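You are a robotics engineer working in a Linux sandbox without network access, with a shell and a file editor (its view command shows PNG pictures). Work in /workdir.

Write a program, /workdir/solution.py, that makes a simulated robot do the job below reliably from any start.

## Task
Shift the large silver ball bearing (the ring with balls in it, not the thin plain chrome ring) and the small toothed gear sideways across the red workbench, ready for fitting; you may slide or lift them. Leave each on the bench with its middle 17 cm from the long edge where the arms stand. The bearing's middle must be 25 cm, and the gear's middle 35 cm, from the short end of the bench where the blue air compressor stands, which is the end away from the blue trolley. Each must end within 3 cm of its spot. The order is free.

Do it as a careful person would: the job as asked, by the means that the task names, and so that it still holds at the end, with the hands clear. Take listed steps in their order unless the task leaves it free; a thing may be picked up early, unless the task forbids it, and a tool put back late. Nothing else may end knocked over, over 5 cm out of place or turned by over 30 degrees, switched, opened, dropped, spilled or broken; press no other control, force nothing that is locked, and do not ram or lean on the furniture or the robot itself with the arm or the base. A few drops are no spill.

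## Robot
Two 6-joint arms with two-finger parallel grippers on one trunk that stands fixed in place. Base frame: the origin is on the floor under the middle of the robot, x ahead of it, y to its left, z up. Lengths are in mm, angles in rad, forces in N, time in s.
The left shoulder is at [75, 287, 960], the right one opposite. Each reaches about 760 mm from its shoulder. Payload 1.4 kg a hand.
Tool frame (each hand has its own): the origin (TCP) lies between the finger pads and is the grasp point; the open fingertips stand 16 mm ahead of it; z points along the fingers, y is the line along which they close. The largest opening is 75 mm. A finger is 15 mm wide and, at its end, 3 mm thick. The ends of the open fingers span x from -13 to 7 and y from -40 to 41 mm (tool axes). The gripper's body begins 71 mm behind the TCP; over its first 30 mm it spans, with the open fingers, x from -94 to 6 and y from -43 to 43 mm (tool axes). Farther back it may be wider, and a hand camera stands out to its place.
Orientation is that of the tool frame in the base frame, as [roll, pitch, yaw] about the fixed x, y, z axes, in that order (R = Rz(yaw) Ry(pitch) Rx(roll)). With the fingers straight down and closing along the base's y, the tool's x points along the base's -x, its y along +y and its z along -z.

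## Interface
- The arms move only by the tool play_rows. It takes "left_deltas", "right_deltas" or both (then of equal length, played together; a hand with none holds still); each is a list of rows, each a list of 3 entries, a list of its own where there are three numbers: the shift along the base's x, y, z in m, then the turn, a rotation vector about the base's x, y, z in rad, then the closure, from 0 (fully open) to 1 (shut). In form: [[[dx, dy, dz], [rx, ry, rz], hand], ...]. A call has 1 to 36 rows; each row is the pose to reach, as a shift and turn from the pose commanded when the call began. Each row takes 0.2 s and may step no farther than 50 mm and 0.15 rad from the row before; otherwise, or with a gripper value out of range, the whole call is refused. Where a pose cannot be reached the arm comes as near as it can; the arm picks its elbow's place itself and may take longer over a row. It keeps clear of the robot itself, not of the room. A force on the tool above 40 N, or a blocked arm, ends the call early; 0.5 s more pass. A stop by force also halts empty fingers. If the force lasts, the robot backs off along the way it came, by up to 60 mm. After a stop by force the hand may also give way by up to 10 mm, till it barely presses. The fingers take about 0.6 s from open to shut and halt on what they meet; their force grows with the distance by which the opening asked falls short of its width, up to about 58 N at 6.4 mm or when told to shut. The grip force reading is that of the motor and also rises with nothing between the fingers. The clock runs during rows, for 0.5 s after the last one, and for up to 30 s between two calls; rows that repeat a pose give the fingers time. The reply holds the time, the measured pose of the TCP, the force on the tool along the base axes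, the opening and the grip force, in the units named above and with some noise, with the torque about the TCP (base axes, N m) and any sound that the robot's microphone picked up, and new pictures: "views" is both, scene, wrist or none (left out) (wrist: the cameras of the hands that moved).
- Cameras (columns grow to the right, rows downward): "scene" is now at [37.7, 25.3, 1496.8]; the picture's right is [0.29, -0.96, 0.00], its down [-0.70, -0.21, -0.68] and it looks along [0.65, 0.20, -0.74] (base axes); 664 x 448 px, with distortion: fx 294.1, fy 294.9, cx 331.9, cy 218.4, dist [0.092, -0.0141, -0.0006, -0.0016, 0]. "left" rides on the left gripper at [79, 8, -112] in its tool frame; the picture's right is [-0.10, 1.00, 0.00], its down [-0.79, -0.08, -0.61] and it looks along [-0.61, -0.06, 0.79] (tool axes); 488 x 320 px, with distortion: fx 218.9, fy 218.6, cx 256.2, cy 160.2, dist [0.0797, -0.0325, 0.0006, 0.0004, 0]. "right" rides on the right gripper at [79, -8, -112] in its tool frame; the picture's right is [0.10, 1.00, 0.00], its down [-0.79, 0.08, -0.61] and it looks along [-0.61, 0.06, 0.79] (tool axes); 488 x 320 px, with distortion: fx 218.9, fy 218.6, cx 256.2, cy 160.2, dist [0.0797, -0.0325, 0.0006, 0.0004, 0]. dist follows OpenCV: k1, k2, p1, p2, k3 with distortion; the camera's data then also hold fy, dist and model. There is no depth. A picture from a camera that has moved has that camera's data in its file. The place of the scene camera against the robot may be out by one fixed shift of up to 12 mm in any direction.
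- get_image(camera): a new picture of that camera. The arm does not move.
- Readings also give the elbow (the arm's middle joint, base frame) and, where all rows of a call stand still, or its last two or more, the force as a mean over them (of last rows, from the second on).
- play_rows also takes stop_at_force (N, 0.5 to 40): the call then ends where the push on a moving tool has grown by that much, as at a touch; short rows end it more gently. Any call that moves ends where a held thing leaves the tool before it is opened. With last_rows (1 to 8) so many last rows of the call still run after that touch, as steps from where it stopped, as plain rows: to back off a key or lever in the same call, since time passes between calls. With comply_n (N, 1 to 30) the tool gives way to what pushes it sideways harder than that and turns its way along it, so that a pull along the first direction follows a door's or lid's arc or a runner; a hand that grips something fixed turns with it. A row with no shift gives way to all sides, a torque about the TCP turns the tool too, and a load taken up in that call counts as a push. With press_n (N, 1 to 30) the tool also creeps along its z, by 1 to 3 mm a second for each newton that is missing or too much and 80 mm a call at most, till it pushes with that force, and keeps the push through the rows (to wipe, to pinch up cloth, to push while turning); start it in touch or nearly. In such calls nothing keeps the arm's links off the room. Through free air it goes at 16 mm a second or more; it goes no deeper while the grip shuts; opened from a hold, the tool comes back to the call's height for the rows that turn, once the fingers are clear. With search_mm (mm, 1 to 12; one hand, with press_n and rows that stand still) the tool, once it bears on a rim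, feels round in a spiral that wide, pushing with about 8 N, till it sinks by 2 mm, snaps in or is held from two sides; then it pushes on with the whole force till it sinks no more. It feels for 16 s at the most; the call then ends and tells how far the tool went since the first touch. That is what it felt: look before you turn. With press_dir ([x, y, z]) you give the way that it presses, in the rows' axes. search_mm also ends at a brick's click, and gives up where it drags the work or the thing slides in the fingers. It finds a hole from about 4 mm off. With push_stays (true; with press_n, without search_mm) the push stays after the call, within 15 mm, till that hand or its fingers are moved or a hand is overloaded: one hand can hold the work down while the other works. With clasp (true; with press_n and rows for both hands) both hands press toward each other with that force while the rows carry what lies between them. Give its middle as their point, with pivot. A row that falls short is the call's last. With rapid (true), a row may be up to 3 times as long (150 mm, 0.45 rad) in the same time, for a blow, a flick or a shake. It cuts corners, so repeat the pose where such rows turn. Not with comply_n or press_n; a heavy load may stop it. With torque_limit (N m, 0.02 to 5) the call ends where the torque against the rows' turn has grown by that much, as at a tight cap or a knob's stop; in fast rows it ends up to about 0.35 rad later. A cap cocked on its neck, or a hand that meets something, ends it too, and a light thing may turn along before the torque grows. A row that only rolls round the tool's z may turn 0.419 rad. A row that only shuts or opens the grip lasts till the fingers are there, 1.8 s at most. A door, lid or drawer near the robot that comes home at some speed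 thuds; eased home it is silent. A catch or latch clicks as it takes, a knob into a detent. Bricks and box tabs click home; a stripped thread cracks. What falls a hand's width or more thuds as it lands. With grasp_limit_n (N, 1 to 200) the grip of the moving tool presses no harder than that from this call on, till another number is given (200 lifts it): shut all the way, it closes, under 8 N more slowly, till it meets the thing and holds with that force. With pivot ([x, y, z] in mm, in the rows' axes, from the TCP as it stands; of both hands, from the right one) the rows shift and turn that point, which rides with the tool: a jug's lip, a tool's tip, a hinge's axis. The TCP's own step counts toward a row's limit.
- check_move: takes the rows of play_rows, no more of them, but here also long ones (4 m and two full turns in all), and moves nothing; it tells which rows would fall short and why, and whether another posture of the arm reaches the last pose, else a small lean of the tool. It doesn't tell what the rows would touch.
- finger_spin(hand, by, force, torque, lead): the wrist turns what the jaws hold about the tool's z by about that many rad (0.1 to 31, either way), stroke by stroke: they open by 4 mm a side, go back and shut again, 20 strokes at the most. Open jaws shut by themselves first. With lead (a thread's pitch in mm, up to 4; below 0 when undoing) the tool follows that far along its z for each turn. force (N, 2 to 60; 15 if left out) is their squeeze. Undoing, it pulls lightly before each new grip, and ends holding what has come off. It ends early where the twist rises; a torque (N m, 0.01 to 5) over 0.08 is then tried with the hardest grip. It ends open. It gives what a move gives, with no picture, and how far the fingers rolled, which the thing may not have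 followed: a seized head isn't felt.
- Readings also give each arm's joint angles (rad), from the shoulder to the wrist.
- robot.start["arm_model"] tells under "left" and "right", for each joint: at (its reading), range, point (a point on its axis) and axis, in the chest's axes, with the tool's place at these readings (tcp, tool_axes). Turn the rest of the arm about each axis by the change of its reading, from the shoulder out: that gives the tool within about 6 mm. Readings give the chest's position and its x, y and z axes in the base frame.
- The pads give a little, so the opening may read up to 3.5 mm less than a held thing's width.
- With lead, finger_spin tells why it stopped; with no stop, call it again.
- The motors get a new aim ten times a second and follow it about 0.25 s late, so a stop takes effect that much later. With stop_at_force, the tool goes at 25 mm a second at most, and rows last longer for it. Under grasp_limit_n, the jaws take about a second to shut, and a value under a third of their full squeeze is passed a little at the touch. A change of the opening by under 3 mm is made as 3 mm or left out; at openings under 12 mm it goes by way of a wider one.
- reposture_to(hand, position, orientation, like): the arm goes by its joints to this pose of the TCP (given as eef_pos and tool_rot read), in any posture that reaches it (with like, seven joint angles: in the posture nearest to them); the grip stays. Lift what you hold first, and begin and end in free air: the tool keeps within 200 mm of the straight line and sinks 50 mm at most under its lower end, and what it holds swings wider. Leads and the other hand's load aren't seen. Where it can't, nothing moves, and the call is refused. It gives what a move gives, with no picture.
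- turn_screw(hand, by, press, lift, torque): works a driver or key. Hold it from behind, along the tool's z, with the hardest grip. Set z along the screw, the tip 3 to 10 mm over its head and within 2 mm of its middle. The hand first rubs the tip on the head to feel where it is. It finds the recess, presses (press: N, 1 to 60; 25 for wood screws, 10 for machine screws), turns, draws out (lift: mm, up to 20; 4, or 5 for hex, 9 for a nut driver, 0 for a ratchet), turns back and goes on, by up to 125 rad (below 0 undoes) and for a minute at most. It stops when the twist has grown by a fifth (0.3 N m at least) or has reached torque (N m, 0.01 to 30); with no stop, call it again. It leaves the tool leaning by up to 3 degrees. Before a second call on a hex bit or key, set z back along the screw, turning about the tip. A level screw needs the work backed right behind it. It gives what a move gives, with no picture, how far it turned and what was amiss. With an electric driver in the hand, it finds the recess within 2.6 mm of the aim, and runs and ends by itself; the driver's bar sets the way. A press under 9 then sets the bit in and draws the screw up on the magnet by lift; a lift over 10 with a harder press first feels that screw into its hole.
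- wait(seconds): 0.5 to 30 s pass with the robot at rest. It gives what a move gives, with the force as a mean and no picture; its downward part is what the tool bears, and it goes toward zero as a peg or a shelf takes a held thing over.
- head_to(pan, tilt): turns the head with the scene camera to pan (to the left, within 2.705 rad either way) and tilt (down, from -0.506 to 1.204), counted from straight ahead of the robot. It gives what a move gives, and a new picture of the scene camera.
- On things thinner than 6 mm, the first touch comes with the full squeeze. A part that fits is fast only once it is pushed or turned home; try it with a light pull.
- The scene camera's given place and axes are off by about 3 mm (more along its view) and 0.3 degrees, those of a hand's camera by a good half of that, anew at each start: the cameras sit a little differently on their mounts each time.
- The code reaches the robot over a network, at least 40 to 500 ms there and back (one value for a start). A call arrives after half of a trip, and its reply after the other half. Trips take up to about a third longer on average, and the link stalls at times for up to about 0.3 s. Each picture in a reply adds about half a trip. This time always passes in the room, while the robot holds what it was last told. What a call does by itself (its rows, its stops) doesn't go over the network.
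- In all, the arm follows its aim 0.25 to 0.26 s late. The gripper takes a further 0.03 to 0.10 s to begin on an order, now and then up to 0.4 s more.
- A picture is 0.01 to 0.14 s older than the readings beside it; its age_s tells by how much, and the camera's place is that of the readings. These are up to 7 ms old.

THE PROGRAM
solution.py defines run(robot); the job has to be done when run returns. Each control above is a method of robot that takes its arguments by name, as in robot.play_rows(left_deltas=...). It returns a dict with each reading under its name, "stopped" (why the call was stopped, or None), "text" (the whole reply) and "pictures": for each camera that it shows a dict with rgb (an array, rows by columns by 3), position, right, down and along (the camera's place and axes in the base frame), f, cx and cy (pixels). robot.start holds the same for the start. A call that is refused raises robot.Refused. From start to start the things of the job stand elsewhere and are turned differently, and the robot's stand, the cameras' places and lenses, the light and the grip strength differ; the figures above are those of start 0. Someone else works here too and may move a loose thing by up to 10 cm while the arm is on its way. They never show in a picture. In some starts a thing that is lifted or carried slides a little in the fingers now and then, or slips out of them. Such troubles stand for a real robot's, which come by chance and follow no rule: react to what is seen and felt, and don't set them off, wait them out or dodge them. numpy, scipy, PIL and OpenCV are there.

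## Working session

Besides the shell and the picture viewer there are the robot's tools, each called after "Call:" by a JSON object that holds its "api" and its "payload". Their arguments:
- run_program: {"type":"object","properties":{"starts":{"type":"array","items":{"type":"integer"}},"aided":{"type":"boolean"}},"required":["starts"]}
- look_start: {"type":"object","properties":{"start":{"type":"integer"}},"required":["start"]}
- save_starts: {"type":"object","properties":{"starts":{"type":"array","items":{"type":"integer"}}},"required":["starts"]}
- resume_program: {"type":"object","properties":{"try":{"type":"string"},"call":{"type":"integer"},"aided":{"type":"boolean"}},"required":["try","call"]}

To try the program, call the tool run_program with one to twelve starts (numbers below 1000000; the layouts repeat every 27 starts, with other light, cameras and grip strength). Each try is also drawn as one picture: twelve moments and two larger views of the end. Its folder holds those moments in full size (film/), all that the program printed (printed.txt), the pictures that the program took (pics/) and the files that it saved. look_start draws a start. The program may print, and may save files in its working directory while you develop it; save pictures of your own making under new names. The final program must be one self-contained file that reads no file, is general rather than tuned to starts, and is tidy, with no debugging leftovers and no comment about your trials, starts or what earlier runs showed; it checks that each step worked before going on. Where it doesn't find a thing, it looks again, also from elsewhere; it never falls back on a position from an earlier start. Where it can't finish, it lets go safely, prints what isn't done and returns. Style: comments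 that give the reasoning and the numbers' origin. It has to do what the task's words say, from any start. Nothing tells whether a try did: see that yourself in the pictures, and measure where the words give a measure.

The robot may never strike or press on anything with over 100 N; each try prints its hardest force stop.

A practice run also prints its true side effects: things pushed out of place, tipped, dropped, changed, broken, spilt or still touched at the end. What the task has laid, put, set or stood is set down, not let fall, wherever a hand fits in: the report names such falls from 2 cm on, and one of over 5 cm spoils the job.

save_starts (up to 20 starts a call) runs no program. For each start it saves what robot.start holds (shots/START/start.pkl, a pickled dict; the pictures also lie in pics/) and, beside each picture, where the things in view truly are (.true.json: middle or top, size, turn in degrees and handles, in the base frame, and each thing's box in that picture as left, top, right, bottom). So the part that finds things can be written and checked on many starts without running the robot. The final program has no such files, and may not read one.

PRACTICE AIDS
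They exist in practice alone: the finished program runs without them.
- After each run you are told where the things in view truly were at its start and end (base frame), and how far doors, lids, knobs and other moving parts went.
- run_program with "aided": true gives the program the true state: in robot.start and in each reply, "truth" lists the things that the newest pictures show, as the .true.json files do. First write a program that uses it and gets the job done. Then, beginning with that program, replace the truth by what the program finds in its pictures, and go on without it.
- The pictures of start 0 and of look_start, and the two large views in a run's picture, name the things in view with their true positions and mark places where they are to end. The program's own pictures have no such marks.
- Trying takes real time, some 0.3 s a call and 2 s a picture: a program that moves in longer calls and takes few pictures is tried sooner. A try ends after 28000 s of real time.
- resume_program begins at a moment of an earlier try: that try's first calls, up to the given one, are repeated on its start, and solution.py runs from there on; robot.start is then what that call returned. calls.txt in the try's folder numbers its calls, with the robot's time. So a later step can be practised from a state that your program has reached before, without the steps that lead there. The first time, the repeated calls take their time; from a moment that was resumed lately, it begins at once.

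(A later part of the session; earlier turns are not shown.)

View /workdir/m0.png

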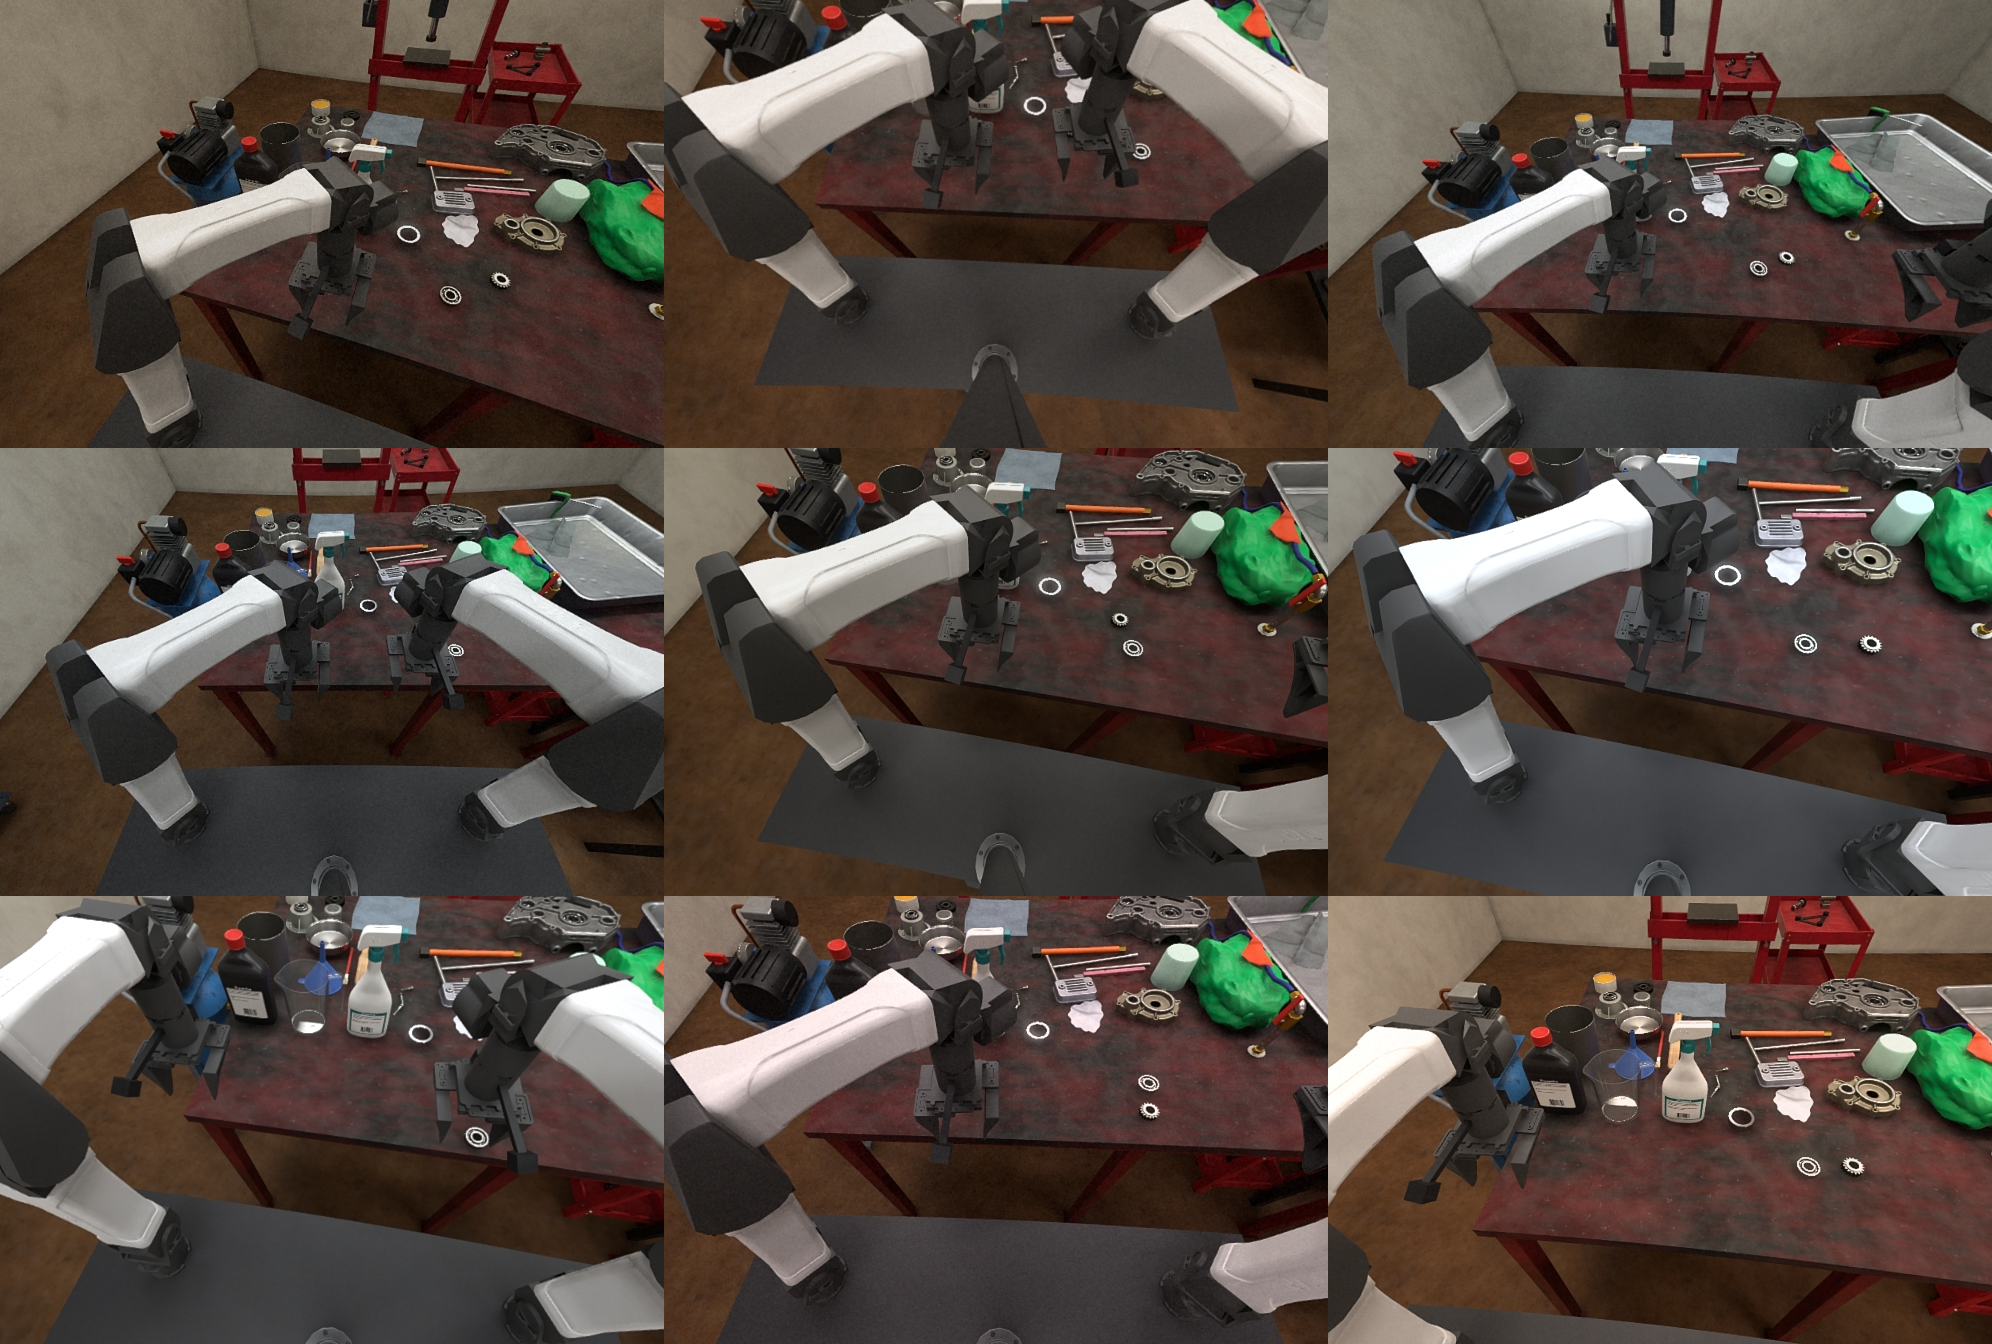

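View /workdir/m2.png

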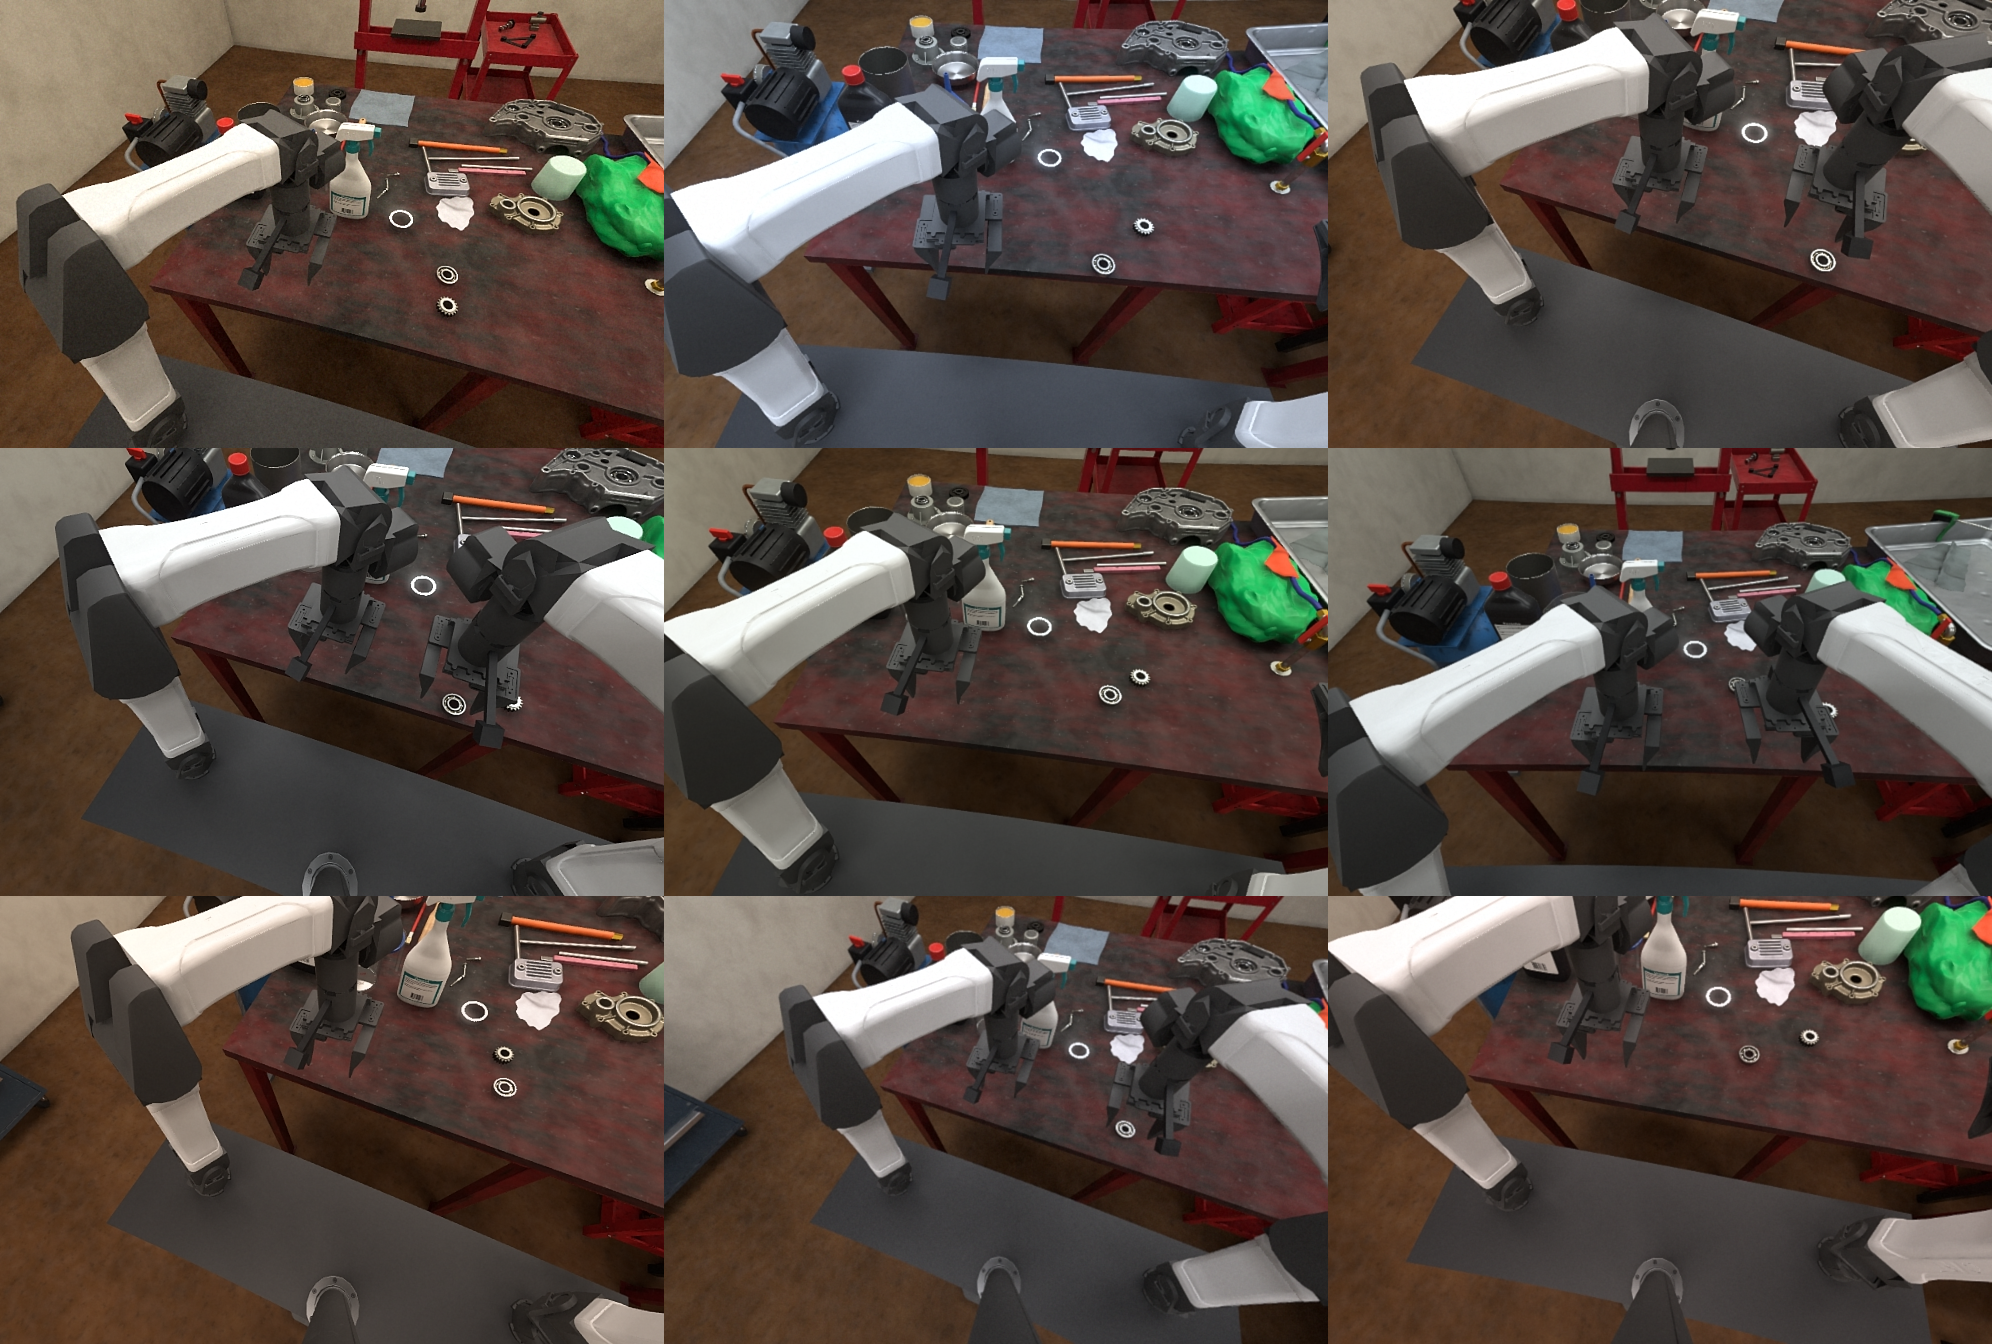

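```bash
cd /workdir; python3 - <<'E'
import pickle,numpy as np
for s in range(0,40,2):
    st=pickle.load(open(f'shots/{s}/start.pkl','rb'))
    p=st['pictures']
    print(s,[(c,p[c]['f'],p[c]['cx'],p[c]['cy'],p[c]['rgb'].shape[:2],np.round(p[c]['dist'][:2],3).tolist()) for c in p], p['scene']['position'], st['chest position'])
for s in (0,6,11):
    st=pickle.load(open(f'shots/{s}/start.pkl','rb'))
    for h in ('left','right'):
        m=st['arm_model'][h];P=np.array(m['point'])
        print(h,P[0],np.linalg.norm(P[3]-P[1]),np.linalg.norm(P[4]-P[3]),np.array(m['tool_axes'])@(P[4]-m['tcp']),np.array(m['tool_axes'])@(P[5]-m['tcp']),np.array(m['tool_axes'])@(P[6]-m['tcp']))
        c=st['pictures'][h]
        print(np.array(m['tool_axes'])@(c['position']-st[h+'_eef_pos']))
E
```

```text
0 [('scene', 294.1, 331.9, 218.4, (448, 664), [0.092, -0.014]), ('right', 218.9, 256.2, 160.2, (320, 488), [0.08, -0.032]), ('left', 218.9, 256.2, 160.2, (320, 488), [0.08, -0.032])] [  37.7   25.3 1496.8] [0.2, 0.1, 960.0]
2 [('scene', 249.9, 331.9, 218.4, (448, 664), [0.092, -0.014]), ('right', 218.9, 256.2, 160.2, (320, 488), [0.08, -0.032]), ('left', 218.9, 256.2, 160.2, (320, 488), [0.08, -0.032])] [  40.4    3.2 1495.4] [-0.1, 0.0, 959.9]
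4 [('scene', 282.2, 331.9, 218.4, (448, 664), [0.092, -0.014]), ('right', 218.9, 256.2, 160.2, (320, 488), [0.08, -0.032]), ('left', 218.9, 256.2, 160.2, (320, 488), [0.08, -0.032])] [  22.4   12.  1476.2] [-0.0, 0.1, 959.9]
6 [('scene', 315.1, 331.9, 218.4, (448, 664), [0.092, -0.014]), ('right', 218.9, 256.2, 160.2, (320, 488), [0.08, -0.032]), ('left', 218.9, 256.2, 160.2, (320, 488), [0.08, -0.032])] [  26.3   11.6 1479.7] [-0.2, -0.1, 960.1]
8 [('scene', 341.8, 331.9, 218.4, (448, 664), [0.092, -0.014]), ('right', 218.9, 256.2, 160.2, (320, 488), [0.08, -0.032]), ('left', 218.9, 256.2, 160.2, (320, 488), [0.08, -0.032])] [  40.1    8.9 1495.5] [0.1, -0.0, 959.9]
10 [('scene', 298.3, 331.9, 218.4, (448, 664), [0.092, -0.014]), ('right', 218.9, 256.2, 160.2, (320, 488), [0.08, -0.032]), ('left', 218.9, 256.2, 160.2, (320, 488), [0.08, -0.032])] [  33.1   13.4 1487.3] [-0.0, 0.1, 960.0]
12 [('scene', 276.8, 331.9, 218.4, (448, 664), [0.092, -0.014]), ('right', 218.9, 256.2, 160.2, (320, 488), [0.08, -0.032]), ('left', 218.9, 256.2, 160.2, (320, 488), [0.08, -0.032])] [  40.7   12.7 1497.2] [0.1, 0.0, 960.1]
14 [('scene', 319.2, 331.9, 218.4, (448, 664), [0.092, -0.014]), ('right', 218.9, 256.2, 160.2, (320, 488), [0.08, -0.032]), ('left', 218.9, 256.2, 160.2, (320, 488), [0.08, -0.032])] [  36.8   15.8 1492.4] [0.2, 0.1, 960.2]
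16 [('scene', 259.4, 331.9, 218.4, (448, 664), [0.092, -0.014]), ('right', 218.9, 256.2, 160.2, (320, 488), [0.08, -0.032]), ('left', 218.9, 256.2, 160.2, (320, 488), [0.08, -0.032])] [  24.8   21.8 1480.6] [-0.0, -0.2, 960.0]
18 [('scene', 315.2, 331.9, 218.4, (448, 664), [0.092, -0.014]), ('right', 218.9, 256.2, 160.2, (320, 488), [0.08, -0.032]), ('left', 218.9, 256.2, 160.2, (320, 488), [0.08, -0.032])] [  36.9   21.1 1494.1] [-0.1, -0.1, 960.2]
20 [('scene', 319.8, 331.9, 218.4, (448, 664), [0.092, -0.014]), ('right', 218.9, 256.2, 160.2, (320, 488), [0.08, -0.032]), ('left', 218.9, 256.2, 160.2, (320, 488), [0.08, -0.032])] [  19.4   22.  1475.8] [0.1, -0.1, 959.9]
22 [('scene', 330.2, 331.9, 218.4, (448, 664), [0.092, -0.014]), ('right', 218.9, 256.2, 160.2, (320, 488), [0.08, -0.032]), ('left', 218.9, 256.2, 160.2, (320, 488), [0.08, -0.032])] [  32.7    9.7 1486.2] [0.2, 0.1, 959.9]
24 [('scene', 314.1, 331.9, 218.4, (448, 664), [0.092, -0.014]), ('right', 218.9, 256.2, 160.2, (320, 488), [0.08, -0.032]), ('left', 218.9, 256.2, 160.2, (320, 488), [0.08, -0.032])] [  13.9   25.  1472.5] [0.2, -0.0, 960.0]
26 [('scene', 308.1, 331.9, 218.4, (448, 664), [0.092, -0.014]), ('right', 218.9, 256.2, 160.2, (320, 488), [0.08, -0.032]), ('left', 218.9, 256.2, 160.2, (320, 488), [0.08, -0.032])] [  16.4   12.1 1471.4] [0.1, 0.2, 960.1]
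28 [('scene', 262.9, 331.9, 218.4, (448, 664), [0.092, -0.014]), ('right', 218.9, 256.2, 160.2, (320, 488), [0.08, -0.032]), ('left', 218.9, 256.2, 160.2, (320, 488), [0.08, -0.032])] [  42.6    8.3 1499.3] [-0.1, -0.2, 960.0]
30 [('scene', 299.5, 331.9, 218.4, (448, 664), [0.092, -0.014]), ('right', 218.9, 256.2, 160.2, (320, 488), [0.08, -0.032]), ('left', 218.9, 256.2, 160.2, (320, 488), [0.08, -0.032])] [  42.4    3.4 1498.4] [-0.1, 0.0, 960.0]
32 [('scene', 268.6, 331.9, 218.4, (448, 664), [0.092, -0.014]), ('right', 218.9, 256.2, 160.2, (320, 488), [0.08, -0.032]), ('left', 218.9, 256.2, 160.2, (320, 488), [0.08, -0.032])] [  14.1   15.7 1470.3] [-0.0, -0.0, 960.1]
34 [('scene', 255.5, 331.9, 218.4, (448, 664), [0.092, -0.014]), ('right', 218.9, 256.2, 160.2, (320, 488), [0.08, -0.032]), ('left', 218.9, 256.2, 160.2, (320, 488), [0.08, -0.032])] [  17.6   16.8 1473.1] [-0.1, -0.0, 960.0]
36 [('scene', 255.0, 331.9, 218.4, (448, 664), [0.092, -0.014]), ('right', 218.9, 256.2, 160.2, (320, 488), [0.08, -0.032]), ('left', 218.9, 256.2, 160.2, (320, 488), [0.08, -0.032])] [  17.5    6.4 1471.6] [-0.1, -0.1, 960.0]
38 [('scene', 250.8, 331.9, 218.4, (448, 664), [0.092, -0.014]), ('right', 218.9, 256.2, 160.2, (320, 488), [0.08, -0.032]), ('left', 218.9, 256.2, 160.2, (320, 488), [0.08, -0.032])] [  40.5   17.4 1498.1] [0.2, -0.1, 959.8]
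left [ 60.  300.  -40.9] 263.98734818168845 252.27843744561284 [-4.4194910e+01  1.4072000e-01 -2.4035206e+02] [ -73.91646  -25.82829 -166.35138] [-4.4061540e+01 -4.9030000e-02 -1.3104886e+02]
[  79.46676    7.73601 -112.27258]
right [  60.  -300.   -40.9] 263.96963840563177 252.27488975322137 [ -43.54881   -0.64515 -240.20906] [ -77.09625  -21.53043 -166.27025] [-4.3971700e+01 -6.6840000e-02 -1.3101194e+02]
[  78.61213   -8.33229 -112.293  ]
left [ 60.  300.  -40.9] 264.0434244589325 252.2549702186262 [ -43.96172    0.31168 -240.29652] [ -83.40748    0.1707  -166.3015 ] [-4.3935860e+01 -5.3630000e-02 -1.3099303e+02]
[  79.1146     8.4958  -112.14636]
right [  60.  -300.   -40.9] 264.0372322230333 252.22805157238162 [ -43.74274    0.42594 -240.29113] [ -79.69678   16.7163  -166.24995] [-4.3950650e+01  1.5490000e-02 -1.3098918e+02]
[  79.22089   -8.60685 -112.211  ]
left [ 60.  300.  -40.9] 263.97403281383566 252.24523781431435 [ -44.01566    0.69674 -240.21144] [ -83.5174     0.19009 -166.30925] [-4.401305e+01  3.487000e-02 -1.309088e+02]
[  79.46786    8.09668 -112.2393 ]
right [  60.  -300.   -40.9] 263.9535754635652 252.2866623505888 [ -43.49183   -0.47997 -240.21648] [ -71.77046  -28.05609 -166.23349] [-4.3967800e+01 -3.3000000e-03 -1.3101656e+02]
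[  78.7593    -8.17338 -112.01062]
```

```bash
mkdir -p /workdir/dev; cd /workdir; cat > solution.py <<'E'
import numpy as np, pickle
from scipy.spatial.transform import Rotation as Rot
BASE={'left':np.array([60.,300.]),'right':np.array([60.,-300.])}
LOG=[]
def toolR(psi,th):
    u=np.array([np.cos(psi),np.sin(psi),0]);z=np.array([0,0,1.])
    tz=np.sin(th)*u-np.cos(th)*z; tx=-np.cos(th)*u-np.sin(th)*z
    return np.column_stack([tx,np.cross(tz,tx),tz])
class B:
    def __init__(s,r):
        s.r=r;s.last=r.start
        s.cmd={h:s.pose(h) for h in BASE}; s.g={h:0. for h in BASE}
    def pose(s,h): return np.array(s.last[h+'_eef_pos']),Rot.from_euler('xyz',s.last[h+'_tool_rot']).as_matrix()
    def rec(s,tag,o):
        s.last={**s.last,**o}; LOG.append((tag,o)); return o
    def go(s,h,p,R,tag='',step=30,hold=1,**kw):
        p0,R0=s.cmd[h]; d=np.array(p)-p0; w=Rot.from_matrix(R@R0.T).as_rotvec()
        n=max(1,int(np.ceil(max(np.linalg.norm(d)/step,np.linalg.norm(w)/.12))))
        rows=[[list(d*k/n/1000),list(w*k/n),s.g[h]] for k in list(range(1,n+1))+[n]*hold]
        o=s.rec(tag,s.r.play_rows(**{h+'_deltas':rows},**kw)); s.cmd[h]=(np.array(p,float),R)
        pm,Rm=s.pose(h)
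        print(tag,o['t'],'cmd',np.round(p,1),'err',np.round(pm-p,1),np.round(np.degrees(Rot.from_matrix(Rm@R.T).as_rotvec()),1),'F',o[h+'_wrist_force'],o[h+'_grip_width'],o[h+'_grip_force'],o['stopped'])
        return o
def run(robot):
    b=B(robot)
    for pan in (-1.4,1.4):
        o=b.rec('side',robot.head_to(pan=pan,tilt=0.7))
    print(o['text']); print(o.keys())
    for h,sg in (('left',1),('right',-1)):
        psi=sg*np.radians(50)
        b.go(h,[*(BASE[h]+260*np.array([np.cos(psi),np.sin(psi)])),1030],toolR(psi,0),'park')
    for pan,tilt in ((0,1.0),(0.6,1.0),(-0.5,1.0)):
        o=b.rec('head',robot.head_to(pan=pan,tilt=tilt))
    T={t['name']:t for t in o['truth']}
    c=np.array(T['large ball bearing']['centre'])
    h='right'; psi=np.arctan2(*(c[:2]-BASE[h])[::-1]); R=toolR(psi,np.radians(15))
    b.go(h,[300,-300,1000],toolR(0,0),'mid')
    for dz in (120,80,50,30,15):
        o=b.go(h,c+[0,0,dz],R,f'dz{dz}',views='both' if dz==15 else 'wrist')
    print(o['text'])
    for dz in (12,9,6,3,0,-3):
        o=b.go(h,c+[0,0,dz],R,f'dz{dz}',hold=3,views='wrist')
    print(o['text'])
    b.g[h]=1.
    o=b.go(h,c+[0,0,6],R,'up',hold=5,views='wrist',grasp_limit_n=25)
    o=b.go(h,c+[0,0,30],R,'lift',hold=2,views='both')
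    o=b.go(h,c+[0,0,6],R,'down',hold=2,step=5,views='wrist')
    b.g[h]=0.
    o=b.go(h,c+[0,0,6],R,'open',hold=3,views='wrist')
    o=b.go(h,c+[0,0,80],R,'up',hold=3,views='wrist')
    print(robot.check_move(right_deltas=[[[0.3,0.3,0],[0,0,0],0]]))
    pickle.dump(LOG,open('log.pkl','wb'))
E
```

```text
(no output)
```

Call:
{"api": "run_program", "payload": {"starts": [0], "aided": true}}

```text
start 0: the program ran to its end; ended at 48 s after 25 calls; force stops 0; side effects: none; picture: runs/004_start0/film.png
truly, at the start (base frame, mm): large ball bearing middle [456.0, -146.0, 857.0], turned 167.0 degrees; red workbench top [655.0, -275.0, 850.0], turned 90.0 degrees; small gearbox gear middle [536.0, -259.0, 857.0], turned -155.0 degrees; air valve middle [562.0, -551.0, 976.0], turned to 0.0 degrees (shut 0.0, open 90.0); degreaser spray trigger middle [620.0, 74.0, 1075.0], turned to -0.0 degrees (shut 0.0, open 20.0); degreaser spray middle [620.0, 110.0, 985.0], turned 90.0 degrees; chrome collar middle [610.0, -30.0, 860.0], turned 90.0 degrees; measuring jug middle [630.0, 260.0, 922.0], turned -70.0 degrees
truly, at the end (base frame, mm): large ball bearing middle [457.0, -151.0, 857.0], turned 168.0 degrees; red workbench top [655.0, -275.0, 850.0], turned 90.0 degrees; small gearbox gear middle [536.0, -259.0, 857.0], turned -155.0 degrees; chrome collar middle [610.0, -30.0, 860.0], turned 90.0 degrees; white rag middle [690.0, -169.0, 850.0], its own corners [[751.0, -212.0, 851.0], [727.0, -132.0, 850.0], [648.0, -135.0, 850.0], [630.0, -190.0, 850.0]], 100% lying open; degreaser spray middle [620.0, 110.0, 985.0], turned 90.0 degrees; degreaser spray trigger middle [620.0, 74.0, 1075.0], turned to -0.0 degrees (shut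 0.0, open 20.0); long flange bolt middle [706.0, 32.0, 856.0], turned 155.0 degrees; magneto cover middle [716.0, -338.0, 870.0], turned 95.0 degrees; valve cover middle [785.0, -143.0, 865.0], turned 100.0 degrees; medium flange bolt middle [751.0, 25.0, 856.0], turned -170.0 degrees; short flange bolt middle [796.0, 12.0, 856.0], turned 110.0 degrees; motor oil bottle middle [620.0, 420.0, 961.0], turned 90.0 degrees; air valve middle [562.0, -551.0, 976.0], turned to 0.0 degrees (shut 0.0, open 90.0); pink tyre lever middle [873.0, -256.0, 856.0], turned 98.0 degrees; measuring jug middle [630.0, 260.0, 922.0], turned -70.0 degrees
truly, parts that move: air valve turns from 0 (shut) to 90 (open) degrees: 0 at the start, 0 to 0 on the way, 0 at the end; degreaser spray trigger turns from 0 (shut) to 20 (open) degrees: -0 at the start, -0 to -0 on the way, -0 at the end
 {'name': 'red workbench', 'top': [655.0, -275.0, 850.0], 'size': [1540.0, 720.0], 'yaw': 90.0}, {'name': 'small gearbox gear', 'centre': [536.0, -259.0, 857.0], 'size': [42.0, 42.0, 14.0], 'yaw': -155.0, 'tilt': 0, 'foot_top_z': [850.0, 864.0]}, {'name': 'chrome collar', 'centre': [610.0, -30.0, 860.0], 'size': [62.0, 62.0, 20.0], 'yaw': 90.0, 'tilt': 0, 'foot_top_z': [850.0, 870.0]}, {'name': 'white rag', 'centre': [690.0, -169.0, 850.0], 'corners': [[625.0, -186.0, 850.0], [743.0, -216.0, 850.0], [733.0, -137.0, 850.0], [658.0, -128.0, 850.0]], 'top_z': 851.0, 'own_corners': [[751.0, -212.0, 851.0], [727.0, -132.0, 850.0], [648.0, -135.0, 850.0], [630.0, -190.0, 850.0]], 'lies_open': 1.0}, {'name': 'degreaser spray', 'centre': [620.0, 110.0, 985.0], 'size': [111.0, 58.0, 270.0], 'yaw': 90.0, 'tilt': 0, 'foot_top_z': [850.0, 1120.0]}, {'name': 'degreaser spray trigger', 'centre': [620.0, 74.0, 1075.0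], 'handles': [[620.0, 67.0, 1070.0]], 'moves': 'turns', 'axis': [1.0, 0.0, 0.0], 'pivot': [620.0, 78.0, 1098.0], 'now': -0.0, 'shut_open': [0.0, 20.0]}, {'name': 'long flange bolt', 'centre': [706.0, 32.0, 856.0], 'size': [47.0, 11.0, 13.0], 'yaw': 155.0, 'tilt': 30, 'foot_top_z': [847.0, 864.0]}, {'name': 'magneto cover', 'centre': [716.0, -338.0, 870.0], 'size': [164.0, 125.0, 41.0], 'yaw': 95.0, 'tilt': 0, 'foot_top_z': [850.0, 891.0]}, {'name': 'valve cover', 'centre': [785.0, -143.0, 865.0], 'size': [118.0, 78.0, 31.0], 'yaw': 100.0, 'tilt': 0, 'foot_top_z': [850.0, 881.0]}, {'name': 'medium flange bolt', 'centre': [751.0, 25.0, 856.0], 'size': [42.0, 11.0, 13.0], 'yaw': -170.0, 'tilt': 30, 'foot_top_z': [847.0, 864.0]}, {'name': 'short flange bolt', 'centre': [796.0, 12.0, 856.0], 'size': [37.0, 11.0, 13.0], 'yaw': 110.0, 'tilt': 30, 'foot_top_z': [847.0, 864.0]}, {'name': 'motor oil bottle', 'centre': [620.0, 420.0, 961.0], 'size': [117.0, 58.0, 223.0], 'yaw': 90.0, 'tilt': 0, 'foot_top_z': [850.0, 1073.0]}, {'name': 'air valve', 'centre': [562.0, -551.0, 976.0], 'handles': [[562.0, -550.0, 998.0]], 'moves': 'turns', 'axis': [0.0, 1.0, 0.0], 'pivot': [562.0, -555.0, 950.0], 'now': 0.0, 'shut_open': [0.0, 90.0]}, {'name': 'pink tyre lever', 'centre': [873.0, -256.0, 856.0], 'size': [218.0, 16.0, 12.0], 'yaw': 98.0, 'tilt': 0, 'foot_top_z': [850.0, 862.0]}, {'name': 'measuring jug', 'centre': [630.0, 260.0, 922.0], 'size': [173.0, 120.0, 145.0], 'yaw': -70.0, 'tilt': 0, 'foot_top_z': [850.0, 995.0], 'handles': [[657.0, 185.0, 930.0]]}], 'pictures': {}}
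```

```bash
cd /workdir/runs/004_start0; ls . pics; cut -c1-600 printed.txt; cat calls.txt | cut -c1-200
```

```text
.:
calls.txt
film
film.png
log.pkl
pics
printed.txt
solution.py

pics:
000_left.json
000_left.png
000_right.json
000_right.png
000_scene.json
000_scene.png
001_scene.json
001_scene.png
002_scene.json
002_scene.png
006_scene.json
006_scene.png
007_scene.json
007_scene.png
008_scene.json
008_scene.png
010_right.json
010_right.png
012_right.json
012_right.png
013_right.json
013_right.png
014_right.json
014_right.png
015_right.json
015_right.png
015_scene.json
015_scene.png
016_right.json
016_right.png
017_right.json
017_right.png
018_right.json
018_right.png
019_right.json
019_right.png
021_right.json
021_right.png
022_right.json
022_right.png
023_right.json
023_right.png
025_right.json
025_right.png
025_scene.json
025_scene.png
026_right.json
026_right.png
027_right.json
027_right.png
028_right.json
028_right.png
t: 5.5
left_eef_pos: [258.0, 90.9, 1020.6]
left_tool_rot: [-3.14, 0.005, 3.14]
left_wrist_force: [0.5, -0.5, -0.1]
left_ft_torque: [-0.03, -0.02, -0.01]
left_grip_width: 75.0
left_grip_force: 0.0
left_joint angles: [0.714, 0.19, 0.0, 1.452, 1.492, 1.574, 0.712]
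left_elbow: [113.0, 254.1, 1219.0]
right_eef_pos: [261.2, -461.9, 1018.3]
right_tool_rot: [-3.13, 0.0, 3.14]
right_wrist_force: [0.2, -0.2, 0.4]
right_ft_torque: [0.02, 0.0, -0.01]
right_grip_width: 75.0
right_grip_force: 0.0
right_joint angles: [-0.578, 0.086, 0.0, 1.583, 1.466, 1.581, -0.578]
right_elbow: [96.1, -323.0, 1223.1]
chest position: [0.2, 0.1, 960.0]
chest axes: [[1.0, 0.0, 0.0], [0.0, 1.0, 0.0], [0.0, 0.0, 1.0]]
head pan, tilt: [1.401, 0.698]
dict_keys(['stopped', 'text', 't', 'left_eef_pos', 'left_tool_rot', 'left_wrist_force', 'left_ft_torque', 'left_grip_width', 'left_grip_force', 'left_joint angles', 'left_elbow', 'right_eef_pos', 'right_tool_rot', 'right_wrist_force', 'right_ft_torque', 'right_grip_width', 'right_grip_force', 'right_joint angles', 'right_elbow', 'chest position', 'chest axes', 'head pan, tilt', 'truth', 'pictures'])
park 9.3 cmd [ 227.1  499.2 1030. ] err [ 0.3 -0.1 -1. ] [0.4 0.1 0.1] F [-2.5, -3.3, -1.0] 75.0 0.0 None
park 11.8 cmd [ 227.1 -499.2 1030. ] err [-0.9 -1.1 -0.1] [-0.3  0.   0.6] F [-1.7, 2.7, -2.3] 75.0 0.0 None
mid 20.4 cmd [ 300 -300 1000] err [-4.1 -1.   0.3] [ 0.3  0.4 -0.2] F [-4.3, 0.1, -2.5] 75.0 0.0 None
dz120 22.9 cmd [ 456. -146.  977.] err [-4.5 -1.2  2.7] [ 0.4  0.1 -0.4] F [-5.4, -2.0, -2.7] 75.0 0.1 None
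dz80 24.4 cmd [ 456. -146.  937.] err [-1.7  0.2  2.7] [ 0.4 -0.  -0.4] F [3.5, 1.1, 1.6] 75.0 0.1 None
dz50 25.7 cmd [ 456. -146.  907.] err [-0.8  0.8  4.7] [ 0.5 -0.4 -0.3] F [-4.8, -1.9, 0.7] 75.0 0.0 None
dz30 26.9 cmd [ 456. -146.  887.] err [-0.9  0.1  2.9] [ 0.5 -0.3 -0.4] F [2.7, -0.3, 1.3] 75.0 0.0 None
dz15 28.2 cmd [ 456. -146.  872.] err [0.  1.3 5.1] [ 0.6 -0.6 -0.3] F [-2.1, -1.1, 1.4] 75.0 0.1 None
t: 28.2
left_eef_pos: [227.8, 499.6, 1029.5]
left_tool_rot: [3.136, 0.007, -2.267]
left_wrist_force: [-2.2, -2.3, -1.3]
left_ft_torque: [0.02, -0.01, 0.0]
left_grip_width: 75.0
left_grip_force: 0.1
left_joint angles: [-0.869, 0.136, 0.0, 1.482, 1.518, 1.576, 0.005]
left_elbow: [96.0, 342.9, 1222.0]
right_eef_pos: [456.0, -144.7, 877.1]
right_tool_rot: [3.136, 0.275, -2.777]
right_wrist_force: [-2.1, -1.1, 1.4]
right_ft_torque: [0.05, 0.05, 0.02]
right_grip_width: 75.0
right_grip_force: 0.1
right_joint angles: [0.372, 0.553, 0.0, 1.517, 0.798, 1.567, 0.005]
right_elbow: [207.9, -242.1, 1184.8]
right joints allow a turn about the tool's z of: [2.094, -2.094]
chest position: [0.2, 0.1, 960.0]
chest axes: [[1.0, 0.0, 0.0], [0.0, 1.0, 0.0], [0.0, 0.0, 1.0]]
head pan, tilt: [-0.497, 1.0]
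dz12 29.9 cmd [ 456. -146.  869.] err [0.8 1.3 6.1] [ 0.6 -0.6 -0.3] F [-0.2, -0.3, 1.6] 75.0 0.1 None
dz9 31.5 cmd [ 456. -146.  866.] err [0.5 1.  5.7] [ 0.6 -0.6 -0.3] F [0.4, -0.2, 2.0] 75.0 0.1 None
dz6 33.2 cmd [ 456. -146.  863.] err [0.7 1.2 7.1] [ 0.6 -0.6 -0.3] F [-1.1, -0.8, 2.4] 75.0 0.0 None
dz3 34.9 cmd [ 456. -146.  860.] err [ 0.8  1.3 10. ] [ 0.6 -0.6 -0.3] F [1.7, 0.9, 4.1] 75.0 0.0 None
dz0 36.5 cmd [ 456. -146.  857.] err [ 0.9  1.1 12.7] [ 0.5 -0.6 -0.3] F [2.0, 0.7, 6.3] 75.0 0.1 None
dz-3 38.1 cmd [ 456. -146.  854.] err [ 0.8  0.8 15.5] [ 0.3 -0.7 -0.4] F [2.1, 1.1, 8.3] 75.0 0.0 None
t: 38.1
left_eef_pos: [227.9, 499.9, 1029.6]
left_tool_rot: [3.136, 0.007, -2.267]
left_wrist_force: [-1.3, -2.0, -2.2]
left_mean force: [-1.52, -2.28, -1.87]
left_ft_torque: [0.06, 0.03, 0.04]
left_grip_width: 75.0
left_grip_force: 0.1
left_joint angles: [-0.869, 0.136, 0.0, 1.48, 1.518, 1.576, 0.005]
left_elbow: [96.0, 342.9, 1222.0]
right_eef_pos: [456.8, -145.2, 869.5]
right_tool_rot: [3.141, 0.276, -2.777]
right_wrist_force: [2.1, 1.1, 8.3]
right_mean force: [2.6, 1.42, 8.21]
right_ft_torque: [-0.27, 0.04, -0.06]
right_grip_width: 75.0
right_grip_force: 0.0
right_joint angles: [0.372, 0.562, 0.0, 1.532, 0.77, 1.573, 0.007]
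right_elbow: [210.0, -242.0, 1183.0]
right joints allow a turn about the tool's z of: [2.094, -2.094]
chest position: [0.1, 0.2, 960.0]
chest axes: [[1.0, 0.0, 0.0002], [0.0, 1.0, -0.0001], [-0.0002, 0.0001, 1.0]]
head pan, tilt: [-0.497, 1.0]
up 40.4 cmd [ 456. -146.  863.] err [ 1.7 -0.4  6.6] [ 0.1 -1.  -0.2] F [-4.5, -2.0, 2.4] 46.0 23.0 None
lift 41.8 cmd [ 456. -146.  887.] err [-4.9 -2.9 -7.4] [-0.7  1.  -0.3] F [-3.0, -0.6, -2.0] 46.0 23.3 None
down 44.1 cmd [ 456. -146.  863.] err [-0.2 -1.1  6.8] [-0.1 -0.2 -0.2] F [1.4, 1.4, 3.9] 46.0 22.5 None
open 46.0 cmd [ 456. -146.  863.] err [-2.1  3.1  7.5] [ 0.5  0.1 -0. ] F [2.1, 3.1, 4.6] 74.8 0.1 None
up 48.0 cmd [ 456. -146.  937.] err [-1.1  2.2 -7.8] [ 0.   0.8 -0.1] F [0.7, 1.2, -1.4] 75.0 0.1 None
{'stopped': None, 'text': "right hand would fall short: row 1 (row 1: the arm can't take that pose from this posture; short by 338.0 mm and 0.0 rad; no clear posture reaches the last pose from here)", 'right hand would fall short': "row 1 (row 1: the arm can't take that pose from this posture; short by 338.0 mm and 0.0 rad; no clear posture reaches the last pose from here)", 'truth': [{'name': 'large ball bearing', 'centre': [457.0, -151.0, 857.0], 'size': [47.0, 47.0, 14.0], 'yaw': 168.0, 'tilt': 0, 'foot_top_z': [850.0, 864.0]}, {'name': 'red workbench', 'top': [655.0, -275.0, 850.0], 'size'
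1 2.3 s head_to
2 5.5 s head_to
3 9.3 s play_rows
4 11.8 s play_rows
5 14.0 s head_to
6 15.7 s head_to
7 17.8 s head_to
8 20.4 s play_rows
9 22.9 s play_rows
10 24.4 s play_rows
11 25.7 s play_rows
12 26.9 s play_rows
13 28.2 s play_rows
14 29.9 s play_rows
15 31.5 s play_rows
16 33.2 s play_rows
17 34.9 s play_rows
18 36.5 s play_rows
19 38.1 s play_rows
20 40.4 s play_rows
21 41.8 s play_rows
22 44.1 s play_rows
23 46.0 s play_rows
24 48.0 s play_rows
25 48.4 s check_move
```

View /workdir/runs/004_start0/film.png

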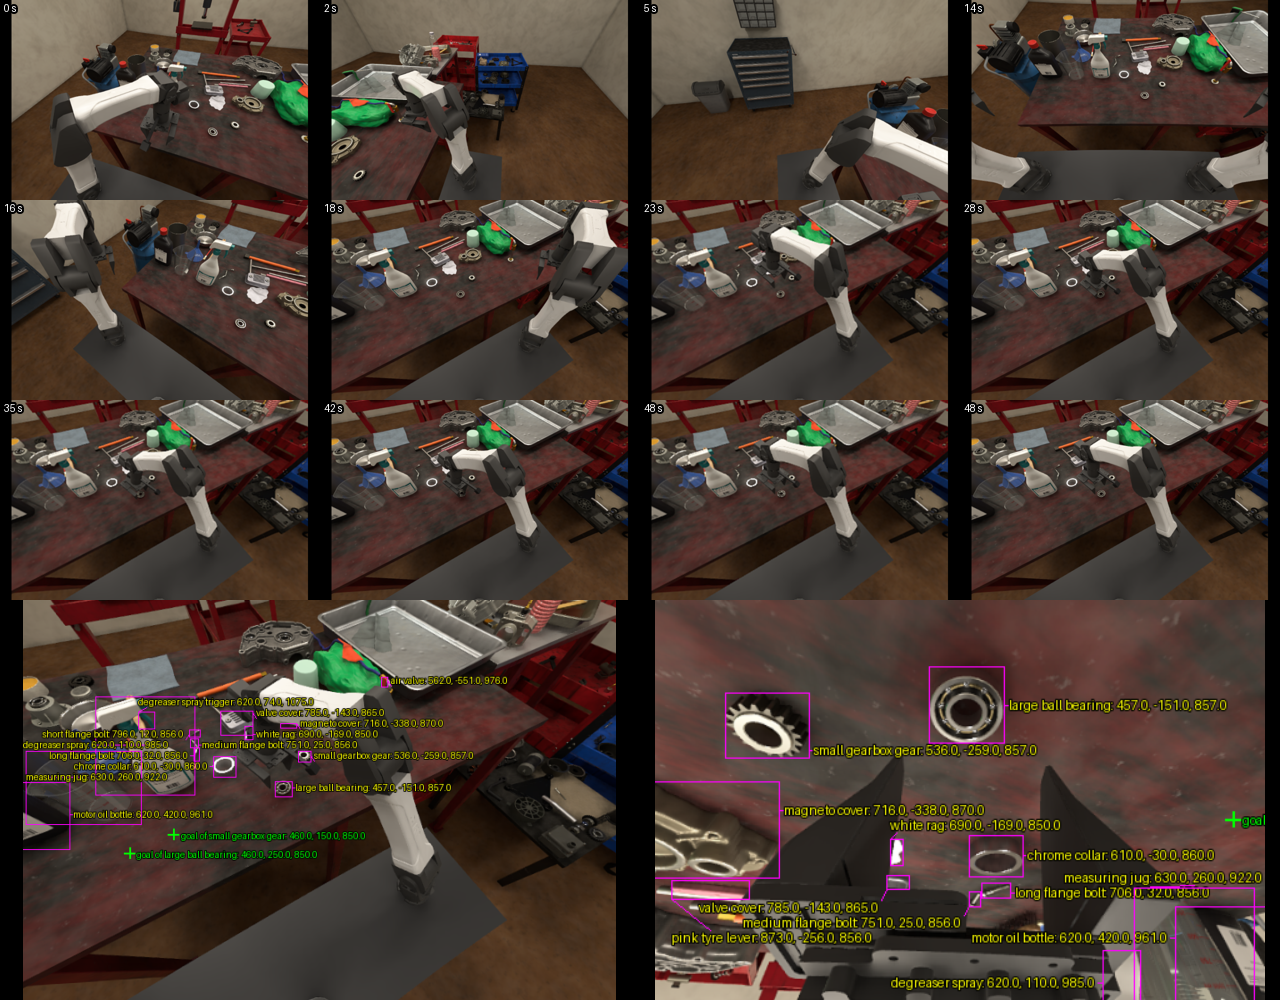

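```bash
cd /workdir/runs/004_start0/pics; python3 - <<'E'
import cv2,numpy as np
ims=[cv2.imread(f'{n:03d}_right.png') for n in (10,12,13,14,15,18,22,23,25,26,27,28)]
cv2.imwrite('/workdir/m.png',np.vstack([np.hstack(ims[i*3:i*3+3]) for i in range(4)]))
cv2.imwrite('/workdir/m1.png',cv2.resize(cv2.imread('006_scene.png'),None,fx=2.4,fy=2.4,interpolation=cv2.INTER_CUBIC))
E
```

```text
(no output)
```

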